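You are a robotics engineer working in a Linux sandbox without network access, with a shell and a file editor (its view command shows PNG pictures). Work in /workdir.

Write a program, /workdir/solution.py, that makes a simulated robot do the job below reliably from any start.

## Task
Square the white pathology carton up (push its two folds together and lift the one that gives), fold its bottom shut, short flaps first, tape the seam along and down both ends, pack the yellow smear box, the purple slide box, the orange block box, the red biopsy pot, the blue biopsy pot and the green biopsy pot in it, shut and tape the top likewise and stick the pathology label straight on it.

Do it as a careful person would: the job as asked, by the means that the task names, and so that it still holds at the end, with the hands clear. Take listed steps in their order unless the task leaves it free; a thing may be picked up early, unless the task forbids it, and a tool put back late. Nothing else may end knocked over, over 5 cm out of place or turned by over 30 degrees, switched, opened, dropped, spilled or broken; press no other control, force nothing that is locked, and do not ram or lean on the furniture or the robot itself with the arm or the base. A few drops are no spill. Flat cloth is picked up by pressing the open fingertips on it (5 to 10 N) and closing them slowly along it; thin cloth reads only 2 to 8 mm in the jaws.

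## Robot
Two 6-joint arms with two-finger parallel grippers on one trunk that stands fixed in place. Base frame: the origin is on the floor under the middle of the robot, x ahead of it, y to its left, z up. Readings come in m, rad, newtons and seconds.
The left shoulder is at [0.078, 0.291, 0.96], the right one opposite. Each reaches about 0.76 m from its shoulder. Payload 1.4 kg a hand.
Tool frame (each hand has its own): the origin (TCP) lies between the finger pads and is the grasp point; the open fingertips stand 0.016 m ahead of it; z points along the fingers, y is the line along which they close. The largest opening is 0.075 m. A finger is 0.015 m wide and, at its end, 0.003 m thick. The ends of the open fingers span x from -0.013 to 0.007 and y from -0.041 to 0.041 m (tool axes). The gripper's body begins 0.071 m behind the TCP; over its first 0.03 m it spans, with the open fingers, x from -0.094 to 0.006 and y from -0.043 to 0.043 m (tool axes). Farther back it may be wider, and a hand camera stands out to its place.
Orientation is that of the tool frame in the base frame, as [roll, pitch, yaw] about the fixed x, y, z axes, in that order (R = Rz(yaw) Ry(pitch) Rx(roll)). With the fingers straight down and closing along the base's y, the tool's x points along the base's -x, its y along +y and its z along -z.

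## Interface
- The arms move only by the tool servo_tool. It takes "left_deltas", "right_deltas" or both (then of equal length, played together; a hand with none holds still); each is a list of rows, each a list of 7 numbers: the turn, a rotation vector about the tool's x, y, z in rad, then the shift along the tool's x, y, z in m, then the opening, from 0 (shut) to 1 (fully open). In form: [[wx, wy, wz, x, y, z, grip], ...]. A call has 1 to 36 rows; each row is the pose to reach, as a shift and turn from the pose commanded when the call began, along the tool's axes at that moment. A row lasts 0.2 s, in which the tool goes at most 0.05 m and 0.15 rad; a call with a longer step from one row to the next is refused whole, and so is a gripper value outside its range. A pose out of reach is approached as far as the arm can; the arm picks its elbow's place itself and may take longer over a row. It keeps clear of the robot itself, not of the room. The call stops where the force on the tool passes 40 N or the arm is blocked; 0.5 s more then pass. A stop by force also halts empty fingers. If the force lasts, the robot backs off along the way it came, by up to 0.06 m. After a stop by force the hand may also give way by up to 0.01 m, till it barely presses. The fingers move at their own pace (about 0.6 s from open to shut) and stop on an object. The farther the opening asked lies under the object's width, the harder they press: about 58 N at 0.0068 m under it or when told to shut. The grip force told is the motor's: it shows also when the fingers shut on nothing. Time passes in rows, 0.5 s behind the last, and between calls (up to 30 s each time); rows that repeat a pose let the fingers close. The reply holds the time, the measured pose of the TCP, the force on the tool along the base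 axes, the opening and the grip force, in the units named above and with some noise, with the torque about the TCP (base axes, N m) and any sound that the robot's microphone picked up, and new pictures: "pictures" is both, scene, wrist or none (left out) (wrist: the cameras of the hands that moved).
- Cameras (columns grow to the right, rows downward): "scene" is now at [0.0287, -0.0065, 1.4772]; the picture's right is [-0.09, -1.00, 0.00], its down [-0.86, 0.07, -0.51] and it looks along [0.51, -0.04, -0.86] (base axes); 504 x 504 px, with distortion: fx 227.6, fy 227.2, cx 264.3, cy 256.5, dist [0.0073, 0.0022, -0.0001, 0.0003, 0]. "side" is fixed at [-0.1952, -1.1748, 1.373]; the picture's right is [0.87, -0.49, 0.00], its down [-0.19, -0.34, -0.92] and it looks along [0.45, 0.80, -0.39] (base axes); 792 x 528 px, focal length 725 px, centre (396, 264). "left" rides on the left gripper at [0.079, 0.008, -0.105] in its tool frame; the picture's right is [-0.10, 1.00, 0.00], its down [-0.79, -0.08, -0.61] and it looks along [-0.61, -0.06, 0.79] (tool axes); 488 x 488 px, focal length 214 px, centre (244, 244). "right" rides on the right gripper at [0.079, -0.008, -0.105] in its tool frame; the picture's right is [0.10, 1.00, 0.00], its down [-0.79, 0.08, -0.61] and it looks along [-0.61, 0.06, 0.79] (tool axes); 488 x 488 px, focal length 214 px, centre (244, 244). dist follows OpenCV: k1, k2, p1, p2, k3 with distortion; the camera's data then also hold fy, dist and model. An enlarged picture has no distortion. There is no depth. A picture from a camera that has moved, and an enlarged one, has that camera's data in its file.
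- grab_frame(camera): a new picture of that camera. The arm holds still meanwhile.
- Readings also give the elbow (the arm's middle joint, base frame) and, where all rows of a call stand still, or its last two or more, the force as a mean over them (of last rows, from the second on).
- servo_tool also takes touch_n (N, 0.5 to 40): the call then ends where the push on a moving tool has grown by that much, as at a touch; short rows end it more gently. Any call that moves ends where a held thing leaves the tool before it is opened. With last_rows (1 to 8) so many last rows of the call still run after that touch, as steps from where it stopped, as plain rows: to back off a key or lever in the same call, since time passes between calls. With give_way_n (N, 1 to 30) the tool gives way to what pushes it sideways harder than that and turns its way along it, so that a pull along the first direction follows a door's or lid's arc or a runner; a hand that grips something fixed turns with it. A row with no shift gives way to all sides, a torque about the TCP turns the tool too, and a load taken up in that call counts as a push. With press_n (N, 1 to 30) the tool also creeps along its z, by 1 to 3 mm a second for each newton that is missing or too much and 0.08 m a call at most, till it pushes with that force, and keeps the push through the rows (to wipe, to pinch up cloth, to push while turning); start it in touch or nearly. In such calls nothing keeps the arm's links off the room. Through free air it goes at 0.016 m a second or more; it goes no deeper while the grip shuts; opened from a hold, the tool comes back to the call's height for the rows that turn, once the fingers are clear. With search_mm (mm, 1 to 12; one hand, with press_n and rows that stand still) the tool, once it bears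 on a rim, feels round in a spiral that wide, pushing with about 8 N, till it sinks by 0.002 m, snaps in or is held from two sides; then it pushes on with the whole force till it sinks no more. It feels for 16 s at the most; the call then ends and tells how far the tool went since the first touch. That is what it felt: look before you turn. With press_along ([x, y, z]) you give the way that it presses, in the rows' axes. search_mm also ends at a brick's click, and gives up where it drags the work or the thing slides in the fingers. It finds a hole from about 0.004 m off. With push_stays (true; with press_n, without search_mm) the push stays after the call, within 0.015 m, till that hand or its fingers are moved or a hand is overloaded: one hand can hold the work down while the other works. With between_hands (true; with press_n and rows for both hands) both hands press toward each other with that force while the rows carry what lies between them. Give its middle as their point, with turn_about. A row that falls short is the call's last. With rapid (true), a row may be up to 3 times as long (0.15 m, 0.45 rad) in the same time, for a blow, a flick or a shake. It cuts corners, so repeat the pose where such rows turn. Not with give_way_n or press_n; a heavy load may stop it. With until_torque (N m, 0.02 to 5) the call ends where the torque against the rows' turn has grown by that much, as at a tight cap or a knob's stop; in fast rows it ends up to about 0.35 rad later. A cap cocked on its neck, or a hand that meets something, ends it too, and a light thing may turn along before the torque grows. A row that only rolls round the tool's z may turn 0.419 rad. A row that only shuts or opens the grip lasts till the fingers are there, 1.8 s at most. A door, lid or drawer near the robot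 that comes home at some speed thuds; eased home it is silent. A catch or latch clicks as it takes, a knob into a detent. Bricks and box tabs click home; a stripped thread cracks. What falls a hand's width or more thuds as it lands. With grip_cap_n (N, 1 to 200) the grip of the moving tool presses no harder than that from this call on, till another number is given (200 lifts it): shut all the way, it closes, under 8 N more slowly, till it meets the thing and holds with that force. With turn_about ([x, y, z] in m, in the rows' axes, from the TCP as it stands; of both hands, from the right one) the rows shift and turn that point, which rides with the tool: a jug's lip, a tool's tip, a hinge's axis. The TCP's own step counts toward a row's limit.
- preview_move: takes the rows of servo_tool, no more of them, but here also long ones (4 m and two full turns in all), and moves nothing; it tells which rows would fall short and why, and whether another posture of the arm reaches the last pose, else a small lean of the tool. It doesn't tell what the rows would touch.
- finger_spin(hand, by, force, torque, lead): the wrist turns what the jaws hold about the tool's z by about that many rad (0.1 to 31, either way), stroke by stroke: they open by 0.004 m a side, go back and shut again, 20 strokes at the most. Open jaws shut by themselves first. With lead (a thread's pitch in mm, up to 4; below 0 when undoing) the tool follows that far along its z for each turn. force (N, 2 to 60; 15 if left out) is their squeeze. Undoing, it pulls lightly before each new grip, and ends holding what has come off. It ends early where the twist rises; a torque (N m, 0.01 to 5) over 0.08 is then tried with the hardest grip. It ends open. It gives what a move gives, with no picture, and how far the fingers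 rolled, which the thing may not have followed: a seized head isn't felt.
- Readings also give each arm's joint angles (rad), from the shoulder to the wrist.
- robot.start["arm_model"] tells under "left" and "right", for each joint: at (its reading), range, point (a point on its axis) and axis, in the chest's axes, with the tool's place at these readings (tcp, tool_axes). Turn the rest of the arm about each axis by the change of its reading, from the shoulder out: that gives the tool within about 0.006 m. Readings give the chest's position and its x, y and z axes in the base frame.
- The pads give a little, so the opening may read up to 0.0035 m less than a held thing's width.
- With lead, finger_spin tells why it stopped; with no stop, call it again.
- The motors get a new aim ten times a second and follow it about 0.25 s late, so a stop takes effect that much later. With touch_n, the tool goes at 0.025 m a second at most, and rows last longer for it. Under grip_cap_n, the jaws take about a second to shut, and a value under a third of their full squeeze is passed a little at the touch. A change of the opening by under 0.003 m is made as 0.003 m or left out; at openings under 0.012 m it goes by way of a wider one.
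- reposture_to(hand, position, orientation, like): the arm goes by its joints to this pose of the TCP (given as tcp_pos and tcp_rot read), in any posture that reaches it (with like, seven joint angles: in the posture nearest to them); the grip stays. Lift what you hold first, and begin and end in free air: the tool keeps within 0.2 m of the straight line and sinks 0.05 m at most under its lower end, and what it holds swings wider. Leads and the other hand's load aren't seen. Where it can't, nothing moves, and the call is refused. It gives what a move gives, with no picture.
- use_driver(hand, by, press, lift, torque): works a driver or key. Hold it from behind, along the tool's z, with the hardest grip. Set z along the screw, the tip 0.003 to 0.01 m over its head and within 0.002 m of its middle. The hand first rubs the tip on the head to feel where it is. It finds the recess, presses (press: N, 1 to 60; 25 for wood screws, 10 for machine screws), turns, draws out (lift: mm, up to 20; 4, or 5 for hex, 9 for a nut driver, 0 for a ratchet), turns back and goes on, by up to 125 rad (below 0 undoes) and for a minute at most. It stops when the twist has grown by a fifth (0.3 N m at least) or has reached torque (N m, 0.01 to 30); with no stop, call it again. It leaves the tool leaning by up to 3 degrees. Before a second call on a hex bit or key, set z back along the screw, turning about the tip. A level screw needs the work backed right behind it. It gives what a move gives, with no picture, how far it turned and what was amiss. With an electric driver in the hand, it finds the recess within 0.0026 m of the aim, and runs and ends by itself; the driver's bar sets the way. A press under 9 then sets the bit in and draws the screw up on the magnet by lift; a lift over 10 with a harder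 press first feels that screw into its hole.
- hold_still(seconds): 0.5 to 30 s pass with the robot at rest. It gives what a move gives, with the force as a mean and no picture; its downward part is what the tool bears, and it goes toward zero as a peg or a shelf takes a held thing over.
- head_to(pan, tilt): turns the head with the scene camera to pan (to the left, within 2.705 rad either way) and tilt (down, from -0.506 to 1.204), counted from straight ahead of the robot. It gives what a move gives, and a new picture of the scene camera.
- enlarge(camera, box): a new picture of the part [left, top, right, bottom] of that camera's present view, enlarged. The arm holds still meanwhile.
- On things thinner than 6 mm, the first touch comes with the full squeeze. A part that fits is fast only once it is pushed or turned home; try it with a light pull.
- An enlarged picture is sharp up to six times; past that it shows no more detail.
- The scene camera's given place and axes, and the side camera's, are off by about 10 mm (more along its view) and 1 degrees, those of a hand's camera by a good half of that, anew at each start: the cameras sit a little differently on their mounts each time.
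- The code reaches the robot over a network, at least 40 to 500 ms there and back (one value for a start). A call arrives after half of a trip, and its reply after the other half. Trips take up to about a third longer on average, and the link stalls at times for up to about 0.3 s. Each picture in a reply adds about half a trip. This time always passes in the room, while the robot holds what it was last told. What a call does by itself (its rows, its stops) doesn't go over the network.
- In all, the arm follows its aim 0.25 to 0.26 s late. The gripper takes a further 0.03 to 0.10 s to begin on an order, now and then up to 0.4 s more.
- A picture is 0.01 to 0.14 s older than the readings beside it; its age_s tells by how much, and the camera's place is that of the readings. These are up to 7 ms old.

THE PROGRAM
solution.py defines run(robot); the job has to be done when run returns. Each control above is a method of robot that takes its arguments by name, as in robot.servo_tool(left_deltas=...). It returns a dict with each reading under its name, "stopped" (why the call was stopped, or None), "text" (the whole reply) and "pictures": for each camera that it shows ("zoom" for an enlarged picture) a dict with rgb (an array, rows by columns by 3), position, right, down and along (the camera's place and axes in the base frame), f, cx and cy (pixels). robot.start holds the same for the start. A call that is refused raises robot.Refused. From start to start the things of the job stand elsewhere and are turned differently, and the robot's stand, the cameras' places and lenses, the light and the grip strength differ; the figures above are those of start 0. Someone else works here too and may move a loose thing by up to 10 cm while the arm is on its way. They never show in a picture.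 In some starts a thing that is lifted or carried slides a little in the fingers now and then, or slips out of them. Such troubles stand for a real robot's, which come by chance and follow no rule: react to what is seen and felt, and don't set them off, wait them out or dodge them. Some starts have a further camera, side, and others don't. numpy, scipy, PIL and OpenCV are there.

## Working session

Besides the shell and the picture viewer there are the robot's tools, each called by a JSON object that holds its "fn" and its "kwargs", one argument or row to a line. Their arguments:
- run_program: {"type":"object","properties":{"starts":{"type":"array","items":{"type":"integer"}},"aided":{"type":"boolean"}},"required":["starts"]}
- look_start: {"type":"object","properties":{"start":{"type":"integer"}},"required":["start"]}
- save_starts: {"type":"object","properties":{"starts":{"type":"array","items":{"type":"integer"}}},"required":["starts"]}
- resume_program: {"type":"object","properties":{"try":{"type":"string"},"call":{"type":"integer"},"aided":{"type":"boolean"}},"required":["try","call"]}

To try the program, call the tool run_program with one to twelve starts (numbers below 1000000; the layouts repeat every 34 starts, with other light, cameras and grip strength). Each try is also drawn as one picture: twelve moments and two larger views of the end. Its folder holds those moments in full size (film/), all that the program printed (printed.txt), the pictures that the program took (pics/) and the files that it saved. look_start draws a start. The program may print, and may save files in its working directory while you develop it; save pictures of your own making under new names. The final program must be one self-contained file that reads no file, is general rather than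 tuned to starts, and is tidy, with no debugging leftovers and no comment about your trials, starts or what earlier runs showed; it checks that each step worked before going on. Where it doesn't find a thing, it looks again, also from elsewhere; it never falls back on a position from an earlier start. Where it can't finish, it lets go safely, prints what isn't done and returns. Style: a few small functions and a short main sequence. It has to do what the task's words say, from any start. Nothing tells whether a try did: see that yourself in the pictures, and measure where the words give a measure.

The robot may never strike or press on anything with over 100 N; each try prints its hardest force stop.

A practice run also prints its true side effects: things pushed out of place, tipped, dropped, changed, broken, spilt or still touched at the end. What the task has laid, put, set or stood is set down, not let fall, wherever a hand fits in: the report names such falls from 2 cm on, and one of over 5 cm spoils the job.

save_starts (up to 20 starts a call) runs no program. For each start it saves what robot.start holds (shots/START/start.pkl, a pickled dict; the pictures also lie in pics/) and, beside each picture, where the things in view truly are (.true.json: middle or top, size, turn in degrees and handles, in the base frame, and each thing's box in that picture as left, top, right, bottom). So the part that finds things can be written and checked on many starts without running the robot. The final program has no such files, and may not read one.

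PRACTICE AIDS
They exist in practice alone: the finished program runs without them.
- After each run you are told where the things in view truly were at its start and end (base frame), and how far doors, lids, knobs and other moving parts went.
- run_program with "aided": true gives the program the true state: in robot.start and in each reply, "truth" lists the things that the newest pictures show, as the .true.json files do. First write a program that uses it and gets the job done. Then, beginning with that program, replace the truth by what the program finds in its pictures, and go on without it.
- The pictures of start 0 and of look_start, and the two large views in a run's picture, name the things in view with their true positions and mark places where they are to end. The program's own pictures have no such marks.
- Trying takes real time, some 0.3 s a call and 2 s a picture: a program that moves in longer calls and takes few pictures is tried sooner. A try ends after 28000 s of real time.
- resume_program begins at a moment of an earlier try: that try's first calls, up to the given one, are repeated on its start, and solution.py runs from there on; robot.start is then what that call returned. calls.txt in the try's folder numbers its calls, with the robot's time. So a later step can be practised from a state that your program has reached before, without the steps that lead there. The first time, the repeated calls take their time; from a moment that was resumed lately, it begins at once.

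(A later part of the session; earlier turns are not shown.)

```bash
cd /workdir; cat kin.py mot.py
```

```text
import numpy as np
from scipy.spatial.transform import Rotation as Rot

def rotv(v):
    v = np.asarray(v, float)
    a = np.linalg.norm(v)
    if a < 1e-12:
        return np.eye(3)
    x, y, z = v / a
    K = np.array([[0, -z, y], [z, 0, -x], [-y, x, 0]])
    return np.eye(3) + np.sin(a) * K + (1 - np.cos(a)) * K @ K

def logR(R):
    return Rot.from_matrix(R).as_rotvec()

def Rx(d): return rotv([np.radians(d), 0, 0])
def Ry(d): return rotv([0, np.radians(d), 0])
def Rz(d): return rotv([0, 0, np.radians(d)])
def unit(v):
    v = np.asarray(v, float)
    return v / np.linalg.norm(v)
DOWN = np.diag([-1., 1., -1.])
def frame(z, x):
    z = unit(z); x = np.asarray(x, float); x = unit(x - z * (x @ z))
    return np.column_stack([x, np.cross(z, x), z])

class Chain:
    USED = [0, 1, 3, 4, 5, 6]
    def __init__(self, model, chest):
        u = self.USED
        self.at = np.array(model['at'])[u]
        self.lo, self.hi = np.array(model['range'])[u].T
        self.pts = np.array(model['point'])[u] + chest
        self.axes = np.array([unit(a) for a in np.array(model['axis'])[u]])
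        self.tcp = np.array(model['tcp']) + chest
        self.tool = Rot.from_matrix(np.array(model['tool_axes']).T).as_matrix()
    def links(self, q):
        R, t = np.eye(3), np.zeros(3)
        pts, axes = [], []
        for p, a, d in zip(self.pts, self.axes, q - self.at):
            pts.append(R @ p + t); axes.append(R @ a)
            Q = rotv(a * d)
            t = t + R @ (p - Q @ p)
            R = R @ Q
        return R @ self.tcp + t, R @ self.tool, np.array(pts), np.array(axes)
    def fk(self, q):
        return self.links(q)[:2]
    def jac(self, q):
        p, R, pts, axes = self.links(q)
        return np.vstack([np.cross(axes, p - pts).T, axes.T])
    def ik(self, p, R, q=None, n=60):
        if q is None:
            d = p - self.pts[0]
            q = np.array([np.arctan2(d[1], d[0]) * self.axes[0][2], 0.3, 1.6, 0.8, 1.57, 0.])
        q = np.array(q, float)
        for _ in range(n):
            p0, R0, pts, axes = self.links(q)
            e = np.r_[p - p0, 0.2 * logR(R @ R0.T)]
            if np.linalg.norm(e) < 1e-5:
                break
            J = np.vstack([np.cross(axes, p0 - pts).T, 0.2 * axes.T])
            dq = J.T @ np.linalg.solve(J @ J.T + 1e-4 * np.eye(6), e)
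            q = np.clip(q + dq * min(1, 0.4 / np.abs(dq).max()), self.lo, self.hi)
        return q, np.linalg.norm(e)
    def solve(self, p, R, q=None):
        seeds = [q, None] + [np.array([0, 0.3, 1.6, 0.5, 1.57 + a, r]) for a in (-0.8, 0.8) for r in (-1.5, 1.5)]
        for seed in seeds:
            q, miss = self.ik(p, R, seed, 40)
            if miss < 1e-3:
                return q
        raise ValueError(f'cannot reach {np.round(p, 3)}')
    def margin(self, q):
        return np.minimum(q - self.lo, self.hi - q).min()
from kin import *

HANDS = ('left', 'right')
STIFF = np.array([80., 80., 80., 10., 10., 10.])
FRICTION = np.array([0.0055, 0.016, 0.017, 0.021, 0.02, 0.019])
UP = np.array([0., 0., 1.])

class Arm:
    """One arm: the wanted pose (p, R) and push, and the command that makes the soft joints reach it."""
    def __init__(self, name, start):
        self.name = name
        self.chain = Chain(start['arm_model'][name], np.array(start['chest position']))
        self.grip = 1.0
        self.load = (0.0, np.zeros(3))
        self.tip = np.zeros(3)
        self.lead = {1: FRICTION.copy(), -1: -FRICTION}
        self.read(start)
        self.restart(self.pos, self.rot)

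    def read(self, reply):
        n = self.name
        self.pos = np.array(reply[n + '_tcp_pos'])
        self.rot = Rot.from_euler('xyz', reply[n + '_tcp_rot']).as_matrix()
        self.q = self.chain.ik(self.pos, self.rot, np.array(reply[n + '_joint angles'])[Chain.USED], 5)[0]
        self.force = np.array(reply[n + '_force'])
        self.width = reply[n + '_gripper_width']

    def restart(self, p, R):
        self.p, self.R = np.array(p, float), R
        self.cp, self.cR = self.p, R
        self.qd = self.qc = self.chain.ik(self.p, R, self.q)[0]
        self.push = np.zeros(3)
        self.way = np.zeros(6)
        self.bend = np.zeros(6)

    def command(self):
        lead = np.where(self.way > 0, self.lead[1], np.where(self.way < 0, self.lead[-1], 0))
        self.qc = np.clip(self.qd + lead + self.bend, self.chain.lo + 0.01, self.chain.hi - 0.01)
        return (*self.chain.fk(self.qc), self.grip)

    def aim(self, p, R, grip, push):
        q, miss = self.chain.ik(p, R, self.qd)
        if miss > 0.004:
            raise ValueError(f'{self.name} cannot reach {np.round(p, 3)} {np.round(q, 2)} {miss:.3f}')
        self.way = np.where(np.abs(q - self.qd) > 3e-4, np.sign(q - self.qd), self.way)
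        self.p, self.R, self.grip, self.push, self.qd = p, R, grip, push, q
        weight = self.load[0] * UP
        self.bend = self.chain.jac(q).T @ np.r_[push + weight, np.cross(R @ self.load[1], weight) + np.cross(R @ self.tip, push)] / STIFF
        return self.command()

    def learn(self, gain=1.0):
        """Take what is left of the error into the joints' leads, and aim each joint at its goal anew."""
        e = self.qd - self.q
        for j in range(6):
            if self.way[j]:
                lead = self.lead[int(self.way[j])]
                lead[j] = np.clip(lead[j] + gain * e[j], *(self.way[j] * FRICTION[j] + np.array([-0.06, 0.06])))
        self.way = np.where(np.abs(e) > 0.15 * FRICTION, np.sign(e), self.way)
        return self.command()

    @property
    def at(self):
        return self.pos + self.rot @ self.tip

    @property
    def goal(self):
        return self.p + self.R @ self.tip

    def error(self):
        return np.linalg.norm(self.at - self.goal) + 0.1 * np.linalg.norm(logR(self.rot @ self.R.T))

    def torques(self):
        return STIFF * (self.qc - self.q - (self.qc - self.qd - self.bend))

class Bot:
    def __init__(self, robot):
        self.robot = robot
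        self.arm = {h: Arm(h, robot.start) for h in HANDS}
        self.last = robot.start
        self.n = 0

    def call(self, name, **kw):
        reply = getattr(self.robot, name)(**kw)
        self.n += 1
        if 'left_tcp_pos' in reply:
            for a in self.arm.values():
                a.read(reply)
            self.last = reply
        return reply

    def place(self, h, p, R):
        a = self.arm[h]
        p = np.asarray(p) - R @ a.tip
        self.call('reposture_to', hand=h, position=list(map(float, p)), orientation=Rot.from_matrix(R).as_euler('xyz').tolist())
        a.restart(p, R)

    def play(self, rows, **kw):
        done, total = 0, max(map(len, rows.values()))
        while done < total:
            args = {}
            for h, r in rows.items():
                a = self.arm[h]
                args[h + '_deltas'] = np.array([[*logR(a.cR.T @ R), *(a.cR.T @ (p - a.cp)), g] for p, R, g in r[done:done + 36]])
            n = min(1 + np.argmax(np.r_[np.linalg.norm(r[:-1, :3], axis=1) > 1.8, True]) for r in args.values())
            args = {k: r[:n].tolist() for k, r in args.items()}
            done += n
            for h, r in rows.items():
                self.arm[h].cp, self.arm[h].cR = r[done - 1][:2]
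            reply = self.call('servo_tool', rapid=True, **args, **kw)
            if reply['stopped']:
                for h in rows:
                    self.arm[h].restart(self.arm[h].pos, self.arm[h].rot)
                break
        return reply

    def move(self, paths, v=0.15, w=0.6, rest=1, **kw):
        """paths: hand -> waypoints (p, R, grip, push), None for unchanged. The hands pass their n-th waypoints together."""
        rows = {h: [] for h in paths}
        for k in range(max(map(len, paths.values()))):
            legs, n = {}, 1
            for h, way in paths.items():
                a = self.arm[h]
                now = (a.p + a.R @ a.tip, a.R, a.grip, a.push)
                goal = [c if x is None else x for c, x in zip(now, tuple(way[min(k, len(way) - 1)]) + (None,) * 3)]
                step, turn, more = np.asarray(goal[0]) - now[0], logR(a.R.T @ goal[1]), np.asarray(goal[3]) - a.push
                legs[h] = now, step, turn, goal[2], more
                n = max(n, np.linalg.norm(step) / (0.2 * v), np.linalg.norm(turn) / (0.2 * w), np.linalg.norm(more) / 2)
            n = int(np.ceil(n - 1e-6))
            for h, (now, step, turn, grip, more) in legs.items():
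                a = self.arm[h]
                for t in np.arange(1, n + 1) / n:
                    R = now[1] @ rotv(turn * t)
                    rows[h].append(a.aim(now[0] + step * t - R @ a.tip, R, grip, now[3] + more * t))
        return self.play({h: r + r[-1:] * rest for h, r in rows.items()}, **kw)

    def travel(self, goals, v=0.3, w=1.2):
        """Free move: each tip goes straight to its goal (p, R, grip) while the tool turns the way its joints allow."""
        rows, ends, n = {}, {}, 2
        for h, (p, R, grip) in goals.items():
            a = self.arm[h]
            ends[h] = a.goal, a.qd, a.chain.solve(np.asarray(p) - R @ a.tip, R, a.qd)
            n = max(n, np.linalg.norm(p - a.goal) / (0.2 * v), np.abs(ends[h][2] - a.qd).max() / (0.2 * w))
        n = int(np.ceil(1.3 * n))
        for h, (p, R, grip) in goals.items():
            a, (p0, q0, q1) = self.arm[h], ends[h]
            rows[h] = []
            for t in 0.5 - 0.5 * np.cos(np.pi * np.arange(1, n + 1) / n):
                q = q0 + (q1 - q0) * t
                Rt = a.chain.fk(q)[1]
                q = a.chain.ik(p0 + (p - p0) * t - Rt @ a.tip, Rt, q, 15)[0]
                a.qd = a.qd if np.abs(q - a.qd).max() < 0.5 else q
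                rows[h].append(a.aim(*a.chain.fk(q), grip, np.zeros(3)))
        return self.play({h: r + r[-1:] for h, r in rows.items()})

    def track(self, paths, v=0.05, tol=0.004, most=8):
        """Like move, point by point: what the tips fall short by is added to their push, up to most newtons."""
        extra = {h: np.zeros(3) for h in paths}
        for k in range(max(map(len, paths.values()))):
            for _ in range(3):
                step = {h: way[min(k, len(way) - 1)] for h, way in paths.items()}
                self.move({h: [(p, R, g, push + extra[h])] for h, (p, R, g, push) in step.items()}, v=v, rest=0)
                off = {h: self.arm[h].goal - self.arm[h].at for h in paths}
                for h in paths:
                    e = extra[h] + 180 * off[h]
                    extra[h] = e * min(1, most / max(np.linalg.norm(e), 1e-9))
                if max(map(np.linalg.norm, off.values())) < tol:
                    break
        return max(map(np.linalg.norm, off.values()))

    def go(self, h, p=None, R=None, g=None, push=None, **kw):
        return self.move({h: [(p, R, g, push)]}, **kw)

    def settle(self, hands=HANDS, tol=0.002, tries=2):
        for _ in range(tries):
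            off = [h for h in hands if self.arm[h].error() > tol]
            if not off:
                break
            self.play({h: [self.arm[h].learn()] * 2 for h in off})
```

```bash
cd /workdir; cat dev.py e1.py e3.py e4.py use.sh off.py sheet.sh; cat solution.py resume.txt
```

```text
import os, pickle, time, json
from PIL import Image
from mot import *
np.set_printoptions(precision=3, suppress=True, linewidth=200)
def project(pic, P):
    d = np.atleast_2d(P) - pic['position']
    x, y, z = d @ pic['right'], d @ pic['down'], d @ pic['along']
    return np.c_[pic['cx'] + pic['f'] * x / z, pic['cy'] + pic.get('fy', pic['f']) * y / z]
def ii(v): return '[' + ' '.join(str(int(round(x))) for x in v) + ']'
class Dev:
    def __init__(self, b):
        self.b = b; self.n = 0; self.cams = {}
        for c, p in b.robot.start['pictures'].items(): self.cams[c] = p
        self.T = {}
        self.upd(b.robot.start)
    def upd(self, r):
        for t in r.get('truth', []) or []:
            self.T[t['name'].replace('white pathology carton', 'C')] = t
        self.fresh = [t['name'].replace('white pathology carton', 'C') for t in r.get('truth', []) or []]
    def peek(self, name, P=(0.45, 0, 0.85), size=0.5, cam=None):
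        cam = cam or getattr(self, 'cam', 'side')
        if cam not in self.cams:
            self.cams[cam] = self.b.call('grab_frame', camera=cam)['pictures'][cam]
        pic = self.cams[cam]
        P = np.array(P, float)
        u, v = project(pic, P)[0]
        H, W = pic['rgb'].shape[:2]
        h = min(size / 2 * pic['f'] / ((P - pic['position']) @ pic['along']), W / 2 - 1); hv = h * H / W
        u = np.clip(u, h, W - h); v = np.clip(v, hv, H - hv)
        r = self.b.call('enlarge', camera=cam, box=[int(u - h), int(v - hv), int(u + h), int(v + hv)])
        self.upd(r)
        self.save(name, r['pictures']['zoom'])
        return r
    def save(self, name, pic):
        Image.fromarray(pic['rgb']).save(f'p{self.n:02d}_{name}.png')
        pickle.dump(pic, open(f'p{self.n:02d}_{name}.pkl', 'wb')); self.n += 1
    def grab(self, name, cam):
        r = self.b.call('grab_frame', camera=cam); self.upd(r); self.cams[cam] = r['pictures'][cam]
        self.save(name, r['pictures'][cam]); return r
    def angles(self):
        return ' '.join(f"{''.join(w[0] for w in k.split()[1:])}={self.T[k]['now']:.0f}" for k in sorted(self.fresh) if 'now' in self.T[k])
    def st(self, tag, hands=HANDS):
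        s = tag
        for h in hands:
            a = self.b.arm[h]
            s += f" | {h[0]} {ii(a.at * 1000)} e{ii((a.at - a.goal) * 1000)} r{ii(np.degrees(logR(a.rot @ a.R.T)))} F{ii(feel(a))}"
        print(s, self.b.last['stopped'] or '')

def feel(a):
    J = a.chain.jac(a.q)[:3]
    w = 1 / (STIFF * FRICTION)
    return np.linalg.lstsq(J.T * w[:, None], a.torques() * w, rcond=None)[0]
def counter():
    import fcntl
    with open('/workdir/cnt', 'r+') as f:
        k = int(f.read()); f.seek(0); f.write(str(k + 1)); f.truncate()
    return k

def staged(robot, stages):
    """resume.txt: 'runs/NNN_startS stage' (or empty); then stages after that one run."""
    words = open('/workdir/resume.txt').read().split()
    if words and 'arm_model' not in robot.start or words and robot.start['time'] > 0.5:
        b, d, S = pickle.load(open(f'/workdir/{words[0]}/ck_{words[1]}.pkl', 'rb')); b.robot = robot; d.n = 0
        stages = stages[[f.__name__ for f in stages].index(words[1]) + 1:]
    else:
        b = Bot(robot); d = Dev(b); S = {}
    if isinstance(robot, Fake): robot.b = b
    for f in stages:
        f(b, d, S)
        b.robot = None; pickle.dump((b, d, S), open(f'ck_{f.__name__}.pkl', 'wb')); b.robot = robot
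        print('== done', f.__name__, 'call', b.n, 't', b.last['time'])
def cosd(a): return np.cos(np.radians(a))
def sind(a): return np.sin(np.radians(a))

class Fake:
    """offline stand-in: goes exactly where told; catches reach errors before a real run"""
    def __init__(self, start): self.start = start; self.b = None
    def __getattr__(self, name):
        def f(**kw):
            b = self.b; r = dict(b.last); r['stopped'] = None; r['truth'] = []; r['text'] = ''
            if name == 'servo_tool':
                for h in HANDS:
                    rows = np.array(kw.get(h + '_deltas', [[0] * 7]), float)
                    st = np.diff(np.vstack([np.zeros(7), rows]), axis=0)
                    if np.linalg.norm(st[:, 3:6], axis=1).max() > 0.15 or np.linalg.norm(st[:, :3], axis=1).max() > 0.45: print('STEP too long', h)
            for h, a in b.arm.items():
                p, R, q = a.p, a.R, a.qd
                if name == 'reposture_to' and kw['hand'] == h:
                    p, R = np.array(kw['position']), Rot.from_euler('xyz', kw['orientation']).as_matrix(); q = a.chain.ik(p, R)[0]
                r[h + '_tcp_pos'] = p; r[h + '_tcp_rot'] = Rot.from_matrix(R).as_euler('xyz'); r[h + '_joint angles'] = np.insert(q, 2, 0)
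            pic = pickle.load(open('/workdir/shots/31/start.pkl', 'rb'))['pictures']['side']
            r['pictures'] = {k: pic for k in ('zoom', 'side', 'scene', 'left', 'right')}
            return r
        return f
from dev import *
def wall(d):
    for k,f in (('C left wall',1),('C right wall',1),('C back wall',-1)):
        if k in d.fresh: return d.T[k]['now'] if f>0 else 180-d.T[k]['now']
    return 90
def square(b,d,S):
    b.call('head_to',pan=0,tilt=1.0)
    L,Rr=b.arm['left'],b.arm['right']
    tl,tr=38,16
    b.place('right',[0.35,-0.3,1.0],Ry(-15)@DOWN); b.place('left',[0.35,0.3,1.0],Ry(-15)@DOWN)
    if 'C inside' not in d.T: d.grab('s','scene')
    t=d.T['C inside']; yaw=t['yaw']; M=Rz(yaw); X,Y,Z=M.T
    c=np.array(t['top']); c[2]=0.74; c+=0.045*Y
    RL=Rz(yaw+90)@Rx(-tl)@Ry(-20)@DOWN; RR=Rz(yaw+90)@Rx(tr)@Ry(-20)@DOWN
    L.tip=np.array([0.002,-0.003,0.016]); Rr.tip=np.array([0.002,-0.0375,0.016])
    pl=c-0.120*X+0.003*Z; pr=c+0.268*X
    b.move({'left':[(pl+0.12*Z,RL,0),(pl+0.02*Z,)],'right':[(pr+0.12*Z,RR,1),(pr+0.02*Z,)]})
    b.settle()
    b.move({'left':[(pl,),(None,None,None,-3*Z)],'right':[(pr,),(None,None,None,-3*Z)]},v=0.03)
    pl[2]=L.at[2]; pr[2]=Rr.at[2]+0.008
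    b.move({'right':[(pr,None,None,0*Z)]},v=0.03); b.settle(['right'],tol=0.0007,tries=3)
    b.move({'left':[(pl+0.008*X,)],'right':[(pr-0.018*X,)]},v=0.01)
    b.move({'left':[(None,None,None,4*X-2*Z)],'right':[(None,None,None,-4*X)]},v=0.03)
    pr=Rr.at.copy()
    def ang(tag):
        d.peek(tag,c+0.07*X+0.08*Z,0.6); return wall(d)
    for F in range(8,33,4):
        up=min(0.025,(F-4)*0.003)
        b.move({'left':[(None,None,None,F*X+(F*up/0.37-2)*Z)],'right':[(pr+up*Z,None,None,-F*X-F*up/0.37*Z)]},v=0.03)
        if F>12 and ang('a')>5: break
    def fold(th): return pr+0.15*((cosd(th)-1)*X+sind(th)*Z)-0.012*Z
    b.move({'left':[(None,None,None,4*X-3*Z)],'right':[(fold(20),None,None,-4*X)]},v=0.03)
    b.move({'left':[(None,None,None,2*X-3*Z)],'right':[(fold(th),None,None,-2*X-(th>60)*2*Z) for th in range(20,86,5)]},v=0.06)
    b.move({'right':[(None,None,None,-1*X-6*Z)]})
    b.move({'left':[(None,None,None,0*X),(L.goal-0.03*X+0.04*Z,),(L.goal-0.1*X+0.12*Z,)]})
    for th1 in (140,):
        b.move({'right':[(fold(th),None,None,-1*X-5*Z) for th in range(90,th1+1,5)]},v=0.06); a=ang('c')
        b.move({'right':[(fold(th),None,None,-3*Z) for th in range(th1,84,-5)]},v=0.08)
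        b.move({'right':[(fold(85)+0.005*Z,None,None,0*Z),(fold(75)+0.012*Z,)]},v=0.05,rest=5); a2=ang('r'); print(th1,a,a2)
        if a2>87: break
        b.move({'right':[(fold(75),),(fold(85),None,None,-1*X-5*Z)]},v=0.05)
    b.move({'right':[(fold(85)+0.05*Z+0.05*X,)]})
    t=d.T['C']; S['M']=Rz(t['yaw']); S['c']=np.array(t['centre'])+0.076*UP
def turn(b,d,S,M,c,M1,c1,psi0=50,psi1=-30,gam=58,F=6):
    """M: X axis (to the right), Y forward, Z up; c: pinch centre"""
    def poses(M,c,psi,gap,push,gam=gam):
        X,Y,Z=M.T; e=sind(psi)*Y-cosd(psi)*Z
        return {h:(c+s*(0.112+gap)*X,frame(cosd(gam)*e-sind(gam)*s*X,s*X),1,-s*push*X) for h,s in (('left',-1),('right',1))}
    def go(ps,**k): b.move({h:[p[h] for p in ps] for h in HANDS},**k)
    for h in HANDS: b.arm[h].tip=np.array([-0.013,0,0.016])
    go([poses(M,c+0.1*UP,psi0,0.05,0,40),poses(M,c,psi0,0.02,0)]); b.settle(); d.st('near')
    go([poses(M,c,psi0,0,0),poses(M,c,psi0,0,F)],v=0.03); d.st('squeeze'); d.peek('sq',c,0.7)
    path=[]
    w=logR(M1@M.T)
    for t in np.linspace(0,1,10):
        al=90*t; p=c+(c1-c)*t; p[2]=0.74+0.1265*sind(al)+0.078*cosd(al)+0.025
        path.append(poses(rotv(w*t)@M,p,psi0+(psi1-psi0)*t,0,F))
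    go(path,v=0.08,w=0.4); d.st('turned'); d.peek('tu',c1,0.7)
    go([poses(M1,c1,psi1,0,F)],v=0.04); d.st('set')
    go([poses(M1,c1,psi1,0,0),poses(M1,c1,psi1,0.04,0)],v=0.05)
    go([poses(M1,c1+0.03*UP,0,0.06,0),poses(M1,c1+0.12*UP,30,0.08,0,40)]); d.peek('up',c1,0.7)
    print(d.angles(),d.T['C'],d.T['C inside'])
def stand(b,d,S):
    S['c1']=np.array([0.42,0,0.74+0.1265])
    turn(b,d,S,S['M'],S['c'],Rz(-90),S['c1'])

def pinchtest(b,d,S):
    M,c=S['M'],S['c']+0.03*UP; X,Y,Z=M.T
    for h in HANDS: b.arm[h].tip=np.array([0,0,0.016])
    def go(ps,**k): b.move({h:[p[h] for p in ps] for h in HANDS},**k)
    for name,psi,gam,roll,g in [('camin',20,50,1,1),('camin',30,68,1,1),('roll0 shut',30,68,0,0),('roll0 shut',20,50,0,0)]:
        def poses(c,gap,push):
            e=sind(psi)*Y-cosd(psi)*Z; n=-cosd(psi)*Y-sind(psi)*Z
            return {h:(c+s*(0.112+gap)*X,frame(cosd(gam)*e-sind(gam)*s*X,-s*X if roll else n),g,-s*push*X) for h,s in (('left',-1),('right',1))}
        go([poses(c+0.06*UP,0.04,0),poses(c,0.02,0)]); b.settle(); go([poses(c,0,0),poses(c,0,10)],v=0.03)
        go([poses(c+0.02*UP,0,10)],v=0.02); d.st(f'{name} {gam}'); d.peek('sq',c,0.5); print(d.angles(),d.T['C']['centre'],d.T['C']['tilt'])
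        go([poses(c,0,10),poses(c,0,0),poses(c,0.03,0),poses(c+0.06*UP,0.04,0)],v=0.05)
def fric(b,d,S):
    L,Rr=b.arm['left'],b.arm['right']
    b.place('right',[0.35,-0.3,1.0],Ry(-15)@DOWN); b.place('left',[0.35,0.3,1.0],Ry(-15)@DOWN)
    for a in (L,Rr): a.tip=np.array([0,0,0.016])
    pl=np.array([0.40,0.03,0.752]); y=np.array([0,1.,0])
    b.move({'left':[(pl+0.05*UP,Rx(-20)@DOWN,0),(pl,),(None,None,None,-14*UP)]})
    p=np.array([0.43,-0.2,0.7525])
    for name,R,g in [('vert shut',DOWN,0),('vert open',DOWN,1),('+x side down',Ry(-30)@DOWN,1),('-x side down',Rz(-60)@Ry(25)@DOWN,1),('outer face',Rx(30)@DOWN,0)]:
        b.move({'right':[(p+0.03*UP,R,g),(p,)]}); b.move({'right':[(None,None,None,-10*UP)]})
        out=[]
        for s in (1,-1):
            b.move({'right':[(p+s*0.05*y,)]},v=0.03); out.append(ii(feel(Rr)*10)+ii((Rr.at-Rr.goal)*1000))
        print(name,out); b.move({'right':[(Rr.at,None,None,0*UP),(p+0.03*UP,)]})
    d.peek('e',p,0.5); print(d.T['C'])
    b.move({'left':[(None,None,None,0*UP),(pl+0.1*UP+0.1*y,)]})
    p=np.array([0.42,-0.1,0.7525])
    b.move({'right':[(p+0.03*UP,DOWN,1),(p,)]}); b.move({'right':[(None,None,None,-8*UP)]}); b.move({'right':[(p+0.05*y,)]},v=0.03); d.st('drag',['right'])
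    d.peek('e',p,0.5); print(d.T['C'])
def pinchtest(b,d,S):
    M,c=S['M'],S['c']; X,Y,Z=M.T
    for h in HANDS: b.arm[h].tip=np.array([0,0,0.016])
    def go(ps,**k): b.move({h:[p[h] for p in ps] for h in HANDS},**k)
    psi=50
    for gam in (58,66):
        def poses(c,gap,push,gam=gam):
            e=sind(psi)*Y-cosd(psi)*Z
            return {h:(c+s*(0.112+gap)*X,frame(cosd(gam)*e-sind(gam)*s*X,s*X),1,-s*push*X) for h,s in (('left',-1),('right',1))}
        if gam==58: go([poses(c+0.1*UP,0.05,0,40)])
        go([poses(c,0.02,0)]); b.settle(); go([poses(c,0,0),poses(c,0,10)],v=0.03)
        d.peek('sq',c-0.11*X,0.25)
        go([poses(c+0.03*UP,0,10)],v=0.15,rest=0); d.st(f'{gam}')
        for k in range(1,2):
            r=d.peek('sq',c-0.11*X if k==0 else c,0.25 if k==0 else 0.5); print(d.angles(),d.T['C']['centre'],d.T['C']['tilt'],[d.T[k]['centre'] for k in d.fresh if 'wall' in k])
        go([poses(c,0,10),poses(c,0,0),poses(c,0.02,0)],v=0.05); psi=45
def fric(b,d,S):
    L,Rr=b.arm['left'],b.arm['right']
    b.place('right',[0.35,-0.3,1.0],Ry(-15)@DOWN); b.place('left',[0.35,0.3,1.0],Ry(-15)@DOWN)
    for a in (L,Rr): a.tip=np.array([0,0,0.016])
    pl=np.array([0.40,0.05,0.752]); y=np.array([0,1.,0])
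    b.move({'left':[(pl+0.05*UP,Rx(-30)@DOWN,0),(pl,),(None,None,None,-14*UP)]})
    p=np.array([0.44,-0.2,0.7525])
    for name,t,g in [('-x',5,1),('-x',20,1),('-x',27,1),('-x',34,1),('-x',42,1),('+x',-20,1),('+x',-35,1)]:
        R=Rx(-t)@Rz(90)@DOWN
        b.move({'right':[(p+0.02*UP,R,g),(p,)]}); b.move({'right':[(None,None,None,-6*UP)]})
        out=[]
        for s in (1,-1):
            b.move({'right':[(p+s*0.04*np.array([1,0,0]),)]},v=0.04); out.append(ii(feel(Rr)*10)+ii((Rr.at-Rr.goal)*1000))
        print(name,t,np.round(R[2,0],2),out); b.move({'right':[(Rr.at,None,None,0*UP),(p+0.02*UP,)]})
def handpic(b,d,S):
    pic=d.cams['side']; print(pic['position'],pic['along'],pic['right'])
    b.place('left',[0.3,0.5,1.0],Rz(40)@Ry(-15)@DOWN)
    P=np.array([0.36,-0.12,0.90]); a=b.arm['right']
    v=unit((P-pic['position'])*[1,1,0]); yaw=np.degrees(np.arctan2(-v[1],-v[0]))
    out=[]
    for k,(ro,g) in enumerate([(0,1),(90,1),(0,0)]):
        R=Rz(yaw+ro-(0 if abs(yaw)<100 else 180))@DOWN
        b.go('right',P,R,g); b.settle(['right'])
        d.peek('h',P+0.11*UP,0.5); out.append((a.pos,a.rot))
    pickle.dump(out,open('poses.pkl','wb')); print(yaw)
from e2 import *
TABLE=0.74
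PARK={'left':([0.3,0.42,1.0],Rz(10)@Ry(-15)@DOWN),'right':([0.3,-0.42,1.0],Rz(-10)@Ry(-15)@DOWN)}
def park(b,h):
    b.arm[h].tip=np.zeros(3); b.travel({h:(*PARK[h],b.arm[h].grip)})
def rep(d,tag,P,size=0.55,hands=()):
    if hands: d.st(tag,hands)
    d.peek(tag,P,size); t=d.T['C']; print('   ',tag,d.angles(),*((t['centre'],t['yaw'],t['tilt']) if 'C' in d.fresh else ()))
def boxpose(d):
    """standing carton from the truth of its end walls"""
    k=[n for n in ('C left wall','C right wall','C back wall') if n in d.fresh]
    print('   walls',{n[2:4]:d.T[n]['centre'] for n in k})
def stand(b,d,S):
    M,c=S['M'],S['c']; X,Y,Z=M.T; h='right'; a=b.arm[h]; a.tip=np.zeros(3)
    park(b,'left')
    H=c-0.0505*Y+0.0765*Z
    p,R=qpose(M,H,55)
    b.travel({h:(p-0.05*Y+0.08*UP,R,1)})
    b.move({h:[(p-0.05*Y-0.025*UP,R,1)]}); b.settle([h]); b.move({h:[(p-0.025*UP,),(p,)]},v=0.06)
    b.go(h,g=0,rest=7,grip_cap_n=20)
    M1=Rz(-90+20); c1=np.array([0.44,0.0,TABLE]); Y1=M1[:,1]; psi=20; r=0.068
    def Hat(dl): return c1-0.0765*Y1+(0.153*cosd(dl)-0.177*sind(dl))*Y1+(0.177*cosd(dl)+0.153*sind(dl))*UP
    b.move({h:[(p+0.11*UP,),qpose(M1,Hat(psi+3)+0.03*UP,psi,r=r)]},v=0.12); rep(d,'over',c1+0.13*UP,hands=[h])
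    b.move({h:[qpose(M1,Hat(dl),psi+(psi-dl)*0.25,r=r) for dl in (psi+3,15,8,0)]},v=0.05); rep(d,'down',c1+0.13*UP,hands=[h])
    b.go(h,g=0.5,rest=4,grip_cap_n=200); b.go(h,a.p-0.06*a.R[:,2]); rep(d,'free',c1+0.13*UP); boxpose(d)
    S['B']=Rz(20); S['o']=c1
def locate(d,S):
    T=d.T; l,r=np.array(T['C left wall']['centre']),np.array(T['C right wall']['centre'])
    V=unit((l-r)*[1,1,0]); S['B']=np.column_stack([np.cross(V,UP),V,UP]); S['o']=(l+r)/2; S['hinge']=S['o'][2]+0.0505; S['o'][2]=TABLE
def endtool(B,s,gam=42,pitch=15):
    U,V,Z=B.T; return frame(-s*sind(gam)*V+cosd(gam)*(sind(pitch)*U-cosd(pitch)*Z),s*V)
ENDS=(('left',1),('right',-1))
def shorts(b,d,S):
    locate(d,S); B,o,zh=S['B'],S['o'],S['hinge']; U,V,Z=B.T; top=o+(zh-TABLE)*Z
    for h in HANDS: b.arm[h].tip=np.array([-0.003,0,0.016])
    def at(a,rho=0.055,off=0.004): return {h:(top+s*(0.110-rho*sind(a)+off*cosd(a))*V+(rho*cosd(a)+off*sind(a))*Z,endtool(B,s),0.55) for h,s in ENDS}
    def hi(dv,dz): return {h:(top+s*dv*V+dz*Z,endtool(B,s,45,35),0.55) for h,s in ENDS}
    b.travel(hi(0.15,0.11))
    both(b,[at(-25)]); b.settle()
    for a1 in (90,130):
        both(b,[at(a) for a in range(-25 if a1==90 else 20,a1+1,5)],v=0.08,rest=3); rep(d,f's{a1}',top,hands=HANDS)
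        both(b,[at(a) for a in range(a1,10,-10)],v=0.1,rest=3); rep(d,f'r{a1}',top)
    both(b,[hi(0.15,0.09)]); b.call('hold_still',seconds=10); rep(d,'later',top); boxpose(d)
from e3 import *
def stand(b,d,S):
    M,c=S['M'],S['c']; X,Y,Z=M.T; h='right'; a=b.arm[h]; a.tip=np.zeros(3)
    park(b,'left')
    H=c-0.0505*Y+0.0765*Z
    p,R=qpose(M,H,55)
    b.travel({h:(p-0.05*Y+0.08*UP,R,1)})
    b.move({h:[(p-0.05*Y-0.025*UP,R,1)]}); b.settle([h]); b.move({h:[(p-0.025*UP,),(p,)]},v=0.06)
    b.go(h,g=0,rest=7,grip_cap_n=20)
    M1=Rz(-90+20); c1=np.array([0.425,-0.01,TABLE]); Y1=M1[:,1]; psi=20; r=0.068
    def at(dl,up=0): return qpose(M1,c1-0.0765*Y1+(0.153*cosd(dl)-(0.177+r)*sind(dl))*Y1+((0.177+r)*cosd(dl)+0.153*sind(dl)+up)*UP,psi+(psi-dl)*0.25,r=0)
    b.move({h:[(p+0.11*UP,),at(psi,0.03)]},v=0.12); rep(d,'over',c1+0.13*UP,hands=[h])
    b.move({h:[at(psi,-0.002)]},v=0.04); rep(d,'touch',c1+0.13*UP,hands=[h])
    b.go(h,g=0.4,rest=2,grip_cap_n=200)
    b.move({h:[at(dl,-0.005) for dl in (15,8,0)]},v=0.06); rep(d,'down',c1+0.13*UP,hands=[h])
    b.go(h,a.p-0.06*a.R[:,2],g=0.6); rep(d,'free',c1+0.13*UP); boxpose(d)
TIP=np.array([-0.0035,0,0.016])
def locate(d,S):
    t=d.T['C']; B=S['B']=Rz(t['yaw']+90); c=np.array(t['centre']); S['top']=c+0.0765*B[:,0]+0.0505*UP
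    return (*B.T,S['top'])
def ramp(n,side,gam,pitch): return frame(sind(gam)*n+cosd(gam)*(sind(pitch)*side-cosd(pitch)*UP),-n)
def onflap(H,n,R,a,N,rho=0.056):
    along=sind(a)*n+cosd(a)*UP; out=sind(a)*UP-cosd(a)*n
    return H+rho*along+(0.002+0.0095*abs(R[:,0]@out)+0.003*abs(R[:,1]@out))*out,R,0,-N*out
def shorts(b,d,S):
    for h in HANDS: b.arm[h].tip=TIP
    for h,g,s in (('right','left',-1),('left','right',1)):
        U,V,Z,top=locate(d,S); n=-s*V; H=top+0.012*U-0.1115*n
        R=ramp(n,U,-10 if s<0 else -5,25); Rb=ramp(-n,U,53,15) if s<0 else ramp(-n,U,35,20)@Rz(180); pb=top+0.119*n-0.04*Z
        p0=H-0.075*n+0.035*Z
        b.travel({h:(p0+0.05*Z,R,0),g:(pb+0.05*n+0.1*Z,ramp(-n,U,45,35) if s<0 else ramp(-n,U,35,30)@Rz(180),1)})
        b.move({h:[(p0,)],g:[(pb+0.03*n,Rb),(pb,)]},v=0.1); b.settle()
        b.move({h:[(H-0.045*n+0.033*Z,),(H-0.015*n+0.033*Z,R,0,2.5*n-3*Z),(H+0.02*n+0.033*Z,)],g:[(pb,),(pb,Rb,1,-2*n)]},v=0.04); rep(d,'p1',top,hands=HANDS)
        b.move({h:[onflap(H,n,R,60,4.5)],g:[(pb,Rb,1,-1.5*n)]},v=0.04); rep(d,'p60',top,hands=HANDS)
        b.move({h:[onflap(H,n,ramp(n,U,0,20),a,4.5) for a in (75,90)],g:[(pb,Rb,1,-0.5*n),(pb,Rb,1,0*n)]},v=0.04); rep(d,'p90',top,hands=HANDS)
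        b.move({h:[onflap(H,n,ramp(n,U,0,20),a,0) for a in (70,50)]+[(H+0.11*Z-0.03*n,ramp(n,U,20,30))],g:[(pb,),(pb,),(pb+0.04*n+0.03*Z,)]},v=0.1); rep(d,'rest',top)
    U,V,Z,top=locate(d,S)
    def at(a,N,dz=0):
        o={h:onflap(top+0.008*U+s*0.1115*V+dz*Z,-s*V,ramp(-s*V,U,38,20),a,N) for h,s in ENDS}; return o
    b.travel({h:p[:3] for h,p in at(40,0,0.03).items()}); b.settle()
    both(b,[at(50,0)]+[at(a,4.5) for a in (70,90,105,120,135)],v=0.05); rep(d,'over',top,hands=HANDS)
    both(b,[at(a,0) for a in (110,90)]+[at(90,0,0.1)],v=0.1); rep(d,'rest',top)
def arc(H,n,R,a,k=1.0,lift=0.019,rho=0.058):
    """tip on the flap's arc; before 30 deg the flap's edge bears on the finger's slope, lift further out"""
    along=sind(a)*n+cosd(a)*UP; out=sind(a)*UP-cosd(a)*n
    gap=0.002+0.0095*abs(R[:,0]@out)+0.003*abs(R[:,1]@out)+lift*max(0,1-a/30)
    N=k*np.interp(a,[0,15,50,90,135,160],[0,1.8,3.4,4.5,5.5,7])
    return H+rho*along+gap*out,R,0,-N*out-N*max(0,1-a/30)*UP
def longs(b,d,S):
    U,V,Z,top=locate(d,S)
    H=top+0.0765*U+0.02*V; Rb=ramp(U,V,42,0); pb=top-0.088*U-0.018*Z
    def far(a,k=1.5): return arc(H,-U,ramp(-V,U,38,np.interp(a,[15,60],[28,5])),a,k)
    p0,R=far(0)[:2]
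    b.travel({'left':(p0+0.07*Z+0.02*U,ramp(-V,U,45,35),0),'right':(pb-0.04*U+0.13*Z,ramp(U,V,30,0),1)})
    b.move({'left':[(p0+0.015*U,R)],'right':[(pb-0.03*U+0.02*Z,Rb,1),(pb,)]},v=0.1); b.settle()
    def hr(a): return pb,Rb,1,-(far(a)[3]@U)*U-1*Z
    aa=(0,15,30,45,60,75,90); b.track({'left':[far(a) for a in aa],'right':[hr(a) for a in aa]}); rep(d,f'f{aa[-1]}',top,hands=HANDS)
    b.move({'left':[far(a,0) for a in (70,45)]+[(H+0.07*Z,)],'right':[(pb,Rb,1,0*U),(pb,),(pb-0.03*U+0.08*Z,)]},v=0.1); rep(d,'frest',top)
    U,V,Z,top=locate(d,S)
    H=top-0.0765*U-0.01*V; Rb=ramp(-V,U,38,10); pb=top+0.088*U+0.01*V-0.018*Z
    def near(a,k=1.5):
        p,R,g,f=arc(H,U,ramp(U,V,np.interp(a,[15,60],[10,33]),0),a,k); return p,R,1,f
    p0,R=near(0)[:2]
    b.move({'right':[(p0-0.025*U+0.01*Z,R,1),(p0-0.015*U,R)],'left':[(pb+0.02*U+0.04*Z,Rb),(pb,)]},v=0.1); b.settle()
    def hl(a): return pb,Rb,0,-(near(a)[3]@U)*U-1*Z
    for aa in ((0,15,30),(45,60,75,90)):
        b.track({'right':[near(a) for a in aa],'left':[hl(a) for a in aa]}); rep(d,f'n{aa[-1]}',top,hands=HANDS)
    b.move({'right':[near(a,0) for a in (70,45)]+[(H-0.03*U+0.09*Z,)],'left':[(pb,Rb,0,0*Z),(pb+0.01*U+0.04*Z,),(pb+0.1*Z,ramp(-V,U,48,15))]},v=0.1); rep(d,'nrest',top)
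def hold(b,d,S):
    U,V,Z,top=locate(d,S); Rl=ramp(-V,U,38,0); p=top+0.06*V
    park(b,'right')
    b.move({'left':[(p+0.09*Z,Rl,1),(p+0.06*Z,)]}); b.settle(['left'])
    b.move({'left':[(p+0.04*Z,),(p+0.025*Z,Rl,0.9,-6*Z)]},v=0.04); rep(d,'h1',top,hands=['left'])
    b.move({'left':[(p+0.01*Z,Rl,0.7,-14*Z)]},v=0.04,rest=3); rep(d,'h2',top,hands=['left'])
    b.move({'left':[(p+0.01*Z,Rl,0.7,-20*Z)]},v=0.04,rest=3); rep(d,'h3',top,hands=['left'])
def over(b,d,S):
    U,V,Z,top=locate(d,S)
    def at(a,N,dz=0): return {h:onflap(top+0.012*U+s*0.1115*V+dz*Z,-s*V,ramp(-s*V,U,np.interp(a,[110,135,160],[38,32,19]),15),a,N,0.06) for h,s in ENDS}
    both(b,[at(70,0,0.02)]); b.settle()
    both(b,[at(a,N) for a,N in ((90,3),(105,4),(120,5),(135,6),(148,7),(160,8))],v=0.05,rest=3); rep(d,'over',top,hands=HANDS)
    both(b,[at(a,0) for a in (135,110,90,75)],v=0.1); rep(d,'rest',top)
    both(b,[at(a,N) for a,N in ((90,3),(105,4),(120,5),(135,6),(148,7),(160,11))],v=0.08,rest=25); rep(d,'over',top,hands=HANDS)
    both(b,[at(a,0) for a in (135,110,90)]+[at(90,0,0.1)],v=0.1); rep(d,'rest',top)
    b.call('hold_still',seconds=20); rep(d,'later',top)
#!/bin/bash
# use.sh module "stage,stage" ["runs/NNN_startS stage"|-] [start]: write dev stub, set resume, dry-run
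cat > /workdir/solution.py <<F
import sys; sys.path.insert(0,'/workdir')
from $1 import *
def run(robot): staged(robot,[$2])
F
if [ "$3" = "-" ]; then : > /workdir/resume.txt; elif [ -n "$3" ]; then echo "$3" > /workdir/resume.txt; fi
cat /workdir/resume.txt; /workdir/dry.sh $4
import pickle
from dev import *
st=pickle.load(open('/workdir/shots/31/start.pkl','rb'))
CH={h:Chain(st['arm_model'][h],np.array(st['chest position'])) for h in HANDS}
def reach(h,p,R,q=None):
    best=None
    for q0 in ([q] if q is not None else [])+[None]+[np.array([0,0.3,1.6,0.5,1.57+a,r]) for a in (-0.8,0.8) for r in (-1.5,1.5)]:
        qq,e=CH[h].ik(np.array(p,float),R,q0,40)
        if e<1e-3: return qq,CH[h].margin(qq)
        if best is None or e<best[1]: best=(qq,e)
    return best[0],-best[1]*5
#!/bin/bash
rm -f /workdir/v/a.png
# sheet.sh [glob] [cols] [scale]: montage of newest run's p*.png
d=$(ls -d /workdir/runs/* | sort -V | tail -1); cd $d; python3 /workdir/tools_m.py /workdir/v/a.png ${2:-3} ${3:-0.66} $(ls ${1:-p*}.png); echo $d; ls ${1:-p*}.png | tr '\n' ' '
import sys; sys.path.insert(0,'/workdir')
from e4 import *
def run(robot): staged(robot,[square,stand,shorts,over,longs,hold])
runs/050_start31 over
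```

```bash
cd /workdir; cat runs/017_start31/solution.py; cat runs/017_start31/printed.txt | head -60; ls runs | tail -60
```

```text
import sys
sys.path.insert(0,'/workdir')
from dev import *
ROLLER=np.array([0.2345,-0.034,0]); 
def run(robot):
    b=Bot(robot); d=Dev(b); L,Rr=b.arm['left'],b.arm['right']
    b.place('right',[0.3,-0.38,0.95],DOWN); b.place('left',[0.3,0.35,0.95],DOWN)
    r=b.call('head_to',pan=-0.1,tilt=1.0); d.upd(r); d.cams['scene']=r['pictures']['scene']
    H=np.array([0.286,-0.384,0.769]); M=Rz(-8); P=H+M@[0.03,0,0]
    b.move({'right':[(P+0.05*UP,M@DOWN),(P,)]}); b.settle(['right'])
    def weigh():
        F=[]
        p=Rr.p.copy(); R=Rr.R
        for s in (1,-1):
            b.move({'right':[(p-s*np.array([0.03,0,0.03]),Ry(s*8)@R),(p,R)]},v=0.05,rest=3); F.append(np.r_[Rr.force,b.last['right_ft_torque']])
        print('weigh',np.mean(F,0),F[0]-F[1])
    b.go('right',g=0,rest=4); Rr.load=(4.0,np.array([-0.08,0.01,0]))
    b.go('right',P+0.1*UP,v=0.08); d.st('lift',['right'])
    P=np.array([0.40,-0.17,0.78]); M=Rz(90)
    b.move({'right':[(P+0.06*UP,M@DOWN),(P,)]},v=0.08); Rr.load=(0,np.zeros(3)); b.go('right',P-0.001*UP); b.go('right',g=0.8,rest=3); d.st('put',['right'])
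    b.go('right',P+0.08*UP)
    b.move({'right':[(None,DOWN),(None,Rz(-90)@DOWN)]},w=1.2)
    d.peek('put',P+[0,0.08,0],0.5,'scene'); g=d.T['red tape gun']; print(g)
    M=Rz(g['yaw']); gx=0.04; P=np.array(g['handles'][0])+M@[gx,0,0]; T=np.diag([1.,-1,-1])
    b.move({'right':[(P+0.04*UP,M@T),(P,)]}); b.settle(['right']); b.go('right',g=0,rest=4); Rr.load=(4.0,np.array([0.07,-0.01,0]))
    b.go('right',P+0.12*UP,v=0.08)
    G0=np.column_stack([[0,0,-1.],[0,-1,0],[-1,0,0]])
    def pose(c,phi):
        G=G0@Rz(-phi); return np.array(c)+G@([gx,0,0]-ROLLER),G@T
    p,R=pose([0.52,-0.2,0.82],-20)
    b.move({'right':[([0.45,-0.2,1.0],Ry(-45)@Rz(-60)@DOWN),(p,R)]}); b.settle(['right']); d.st('ready',['right'])
    pl=np.array([0.40,0.03,0.77])
    b.move({'left':[([0.38,0.1,0.9],Rx(-20)@DOWN,0),(pl,),(None,None,None,-8*UP)]})

    for phi,F,y0,y1 in [(-20,20,-0.2,-0.12),(-55,14,-0.26,-0.18),(10,14,-0.18,-0.10),(32,14,-0.12,-0.05),(0,14,-0.10,-0.18)]:
        x=0.54
        b.move({'right':[pose([x,y0,0.80],phi)]})
        b.move({'right':[pose([x,y0,0.765],phi),(None,None,None,-F*UP)]},v=0.04,rest=6); d.st(f'down {phi}',['right'])
        b.move({'right':[pose([x,y1,0.765],phi)]},v=0.03); d.st('roll',['right']); print(b.last['text'][-200:] if 'sound' in b.last['text'] else '')
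        b.move({'right':[(None,None,None,0*UP),pose([x,y1,0.80],phi)]},v=0.04)
        d.peek('lift',[0.52,-0.15,0.8],0.3)
    print(b.last['text']); print(list(b.last)); print(sorted(d.T))
lift | r [314 -388 867] e[-2 0 -2] r[0 1 0] F[2 0 5] 
put | r [400 -168 782] e[1 2 3] r[1 0 0] F[0 -1 -1] 
{'name': 'red tape gun', 'centre': [0.382, -0.106, 0.782], 'size': [0.307, 0.125, 0.058], 'yaw': 89.0, 'tilt': 2, 'foot_top_z': [0.748, 0.817], 'handles': [[0.397, -0.2, 0.786]]}
ready | r [520 -166 1013] e[0 -1 -1] r[0 0 0] F[-2 0 4] 
down -20 | r [534 -158 952] e[-6 7 -7] r[-1 1 2] F[2 -1 -17] 
roll | r [540 -102 942] e[0 -17 -17] r[-12 4 -1] F[-2 2 -15] 

down -55 | r [533 -125 868] e[-7 -4 -37] r[-10 7 1] F[-1 -1 -6] 
roll | r [524 -98 831] e[-17 -58 -74] r[-23 15 -5] F[-3 7 -1] 

down 10 | r [547 -289 933] e[7 -42 -17] r[-10 -2 -8] F[-4 7 -14] 
roll | r [548 -189 904] e[8 -22 -47] r[-1 1 -5] F[-10 3 -10] 

down 32 | r [541 -272 880] e[1 -20 -32] r[-6 1 -2] F[-4 4 -10] 
roll | r [546 -240 874] e[6 -58 -38] r[-6 1 -11] F[-12 10 -10] 

down 0 | r [542 -132 910] e[1 2 -49] r[-2 0 0] F[-1 -1 -14] 
roll | r [542 -214 915] e[2 0 -44] r[-3 2 0] F[-6 -1 -11] 

time: 117.7
left_tcp_pos: [0.3974, 0.0369, 0.7643]
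left_tcp_rot: [-2.84, -0.016, -3.136]
left_force: [-2.2, 3.0, 10.1]
left_ft_torque: [0.0, -0.1, -0.01]
left_gripper_width: 0.0
left_grip_force: 39.1
left_joint angles: [0.508, 0.848, 0.0, 1.545, 0.611, 1.302, 0.534]
left_elbow: [0.2509, 0.1941, 1.135]
right_tcp_pos: [0.5528, -0.2071, 0.9351]
right_tcp_rot: [-2.135, 1.414, -2.11]
right_force: [-0.7, -1.0, -7.1]
right_ft_torque: [0.3, -0.38, -0.01]
right_gripper_width: 0.0218
right_grip_force: 51.1
right_joint angles: [0.283, 0.4, 0.0, 2.354, -1.098, 1.834, -0.11]
right_elbow: [0.178, -0.2659, 1.2031]
right joints allow a turn about the tool's z of: [2.094, -1.92]
chest position: [-0.0001, 0.0, 0.96]
chest axes: [[1.0, 0.0, 0.0002], [0.0, 1.0, 0.0], [-0.0002, 0.0, 1.0]]
head pan, tilt: [-0.099, 0.998]
['stopped', 'text', 'time', 'left_tcp_pos', 'left_tcp_rot', 'left_force', 'left_ft_torque', 'left_gripper_width', 'left_grip_force', 'left_joint angles', 'left_elbow', 'right_tcp_pos', 'right_tcp_rot', 'right_force', 'right_ft_torque', 'right_gripper_width', 'right_grip_force', 'right_joint angles', 'right_elbow', "right joints allow a turn about the tool's z of", 'chest position', 'chest axes', 'head pan, tilt', 'truth', 'pictures']
['C', 'C back bottom flap', 'C back top flap', 'C back wall', 'C front bottom flap', 'C front top flap', 'C inside', 'C left bottom flap', 'C left top flap', 'C left wall', 'C right top flap', 'blue biopsy pot', 'green biopsy pot', 'label feeder', 'orange block box', 'pathology label', 'purple slide box', 'red biopsy pot', 'red tape gun', 'specimen tray', 'yellow smear box']
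003_start0
004_start0
005_start0
006_start31
007_start31
008_start31
009_start31
010_start31
011_start31
012_start133
012_start167
012_start201
012_start65
012_start99
013_start31
014_start31
015_start31
016_start31
017_start31
018_start31
019_start31
020_start31
021_start31
022_start31
023_start31
024_start31
025_start31
026_start31
027_start31
028_start31
029_start65
030_start31
031_start31
032_start31
033_start31
034_start31
035_start31
036_start2
036_start29
036_start9
037_start31
038_start31
039_start31
040_start31
041_start31
042_start31
043_start31
044_start31
045_start31
046_start31
047_start31
048_start31
049_start31
050_start31
051_start31
052_start31
053_start31
```

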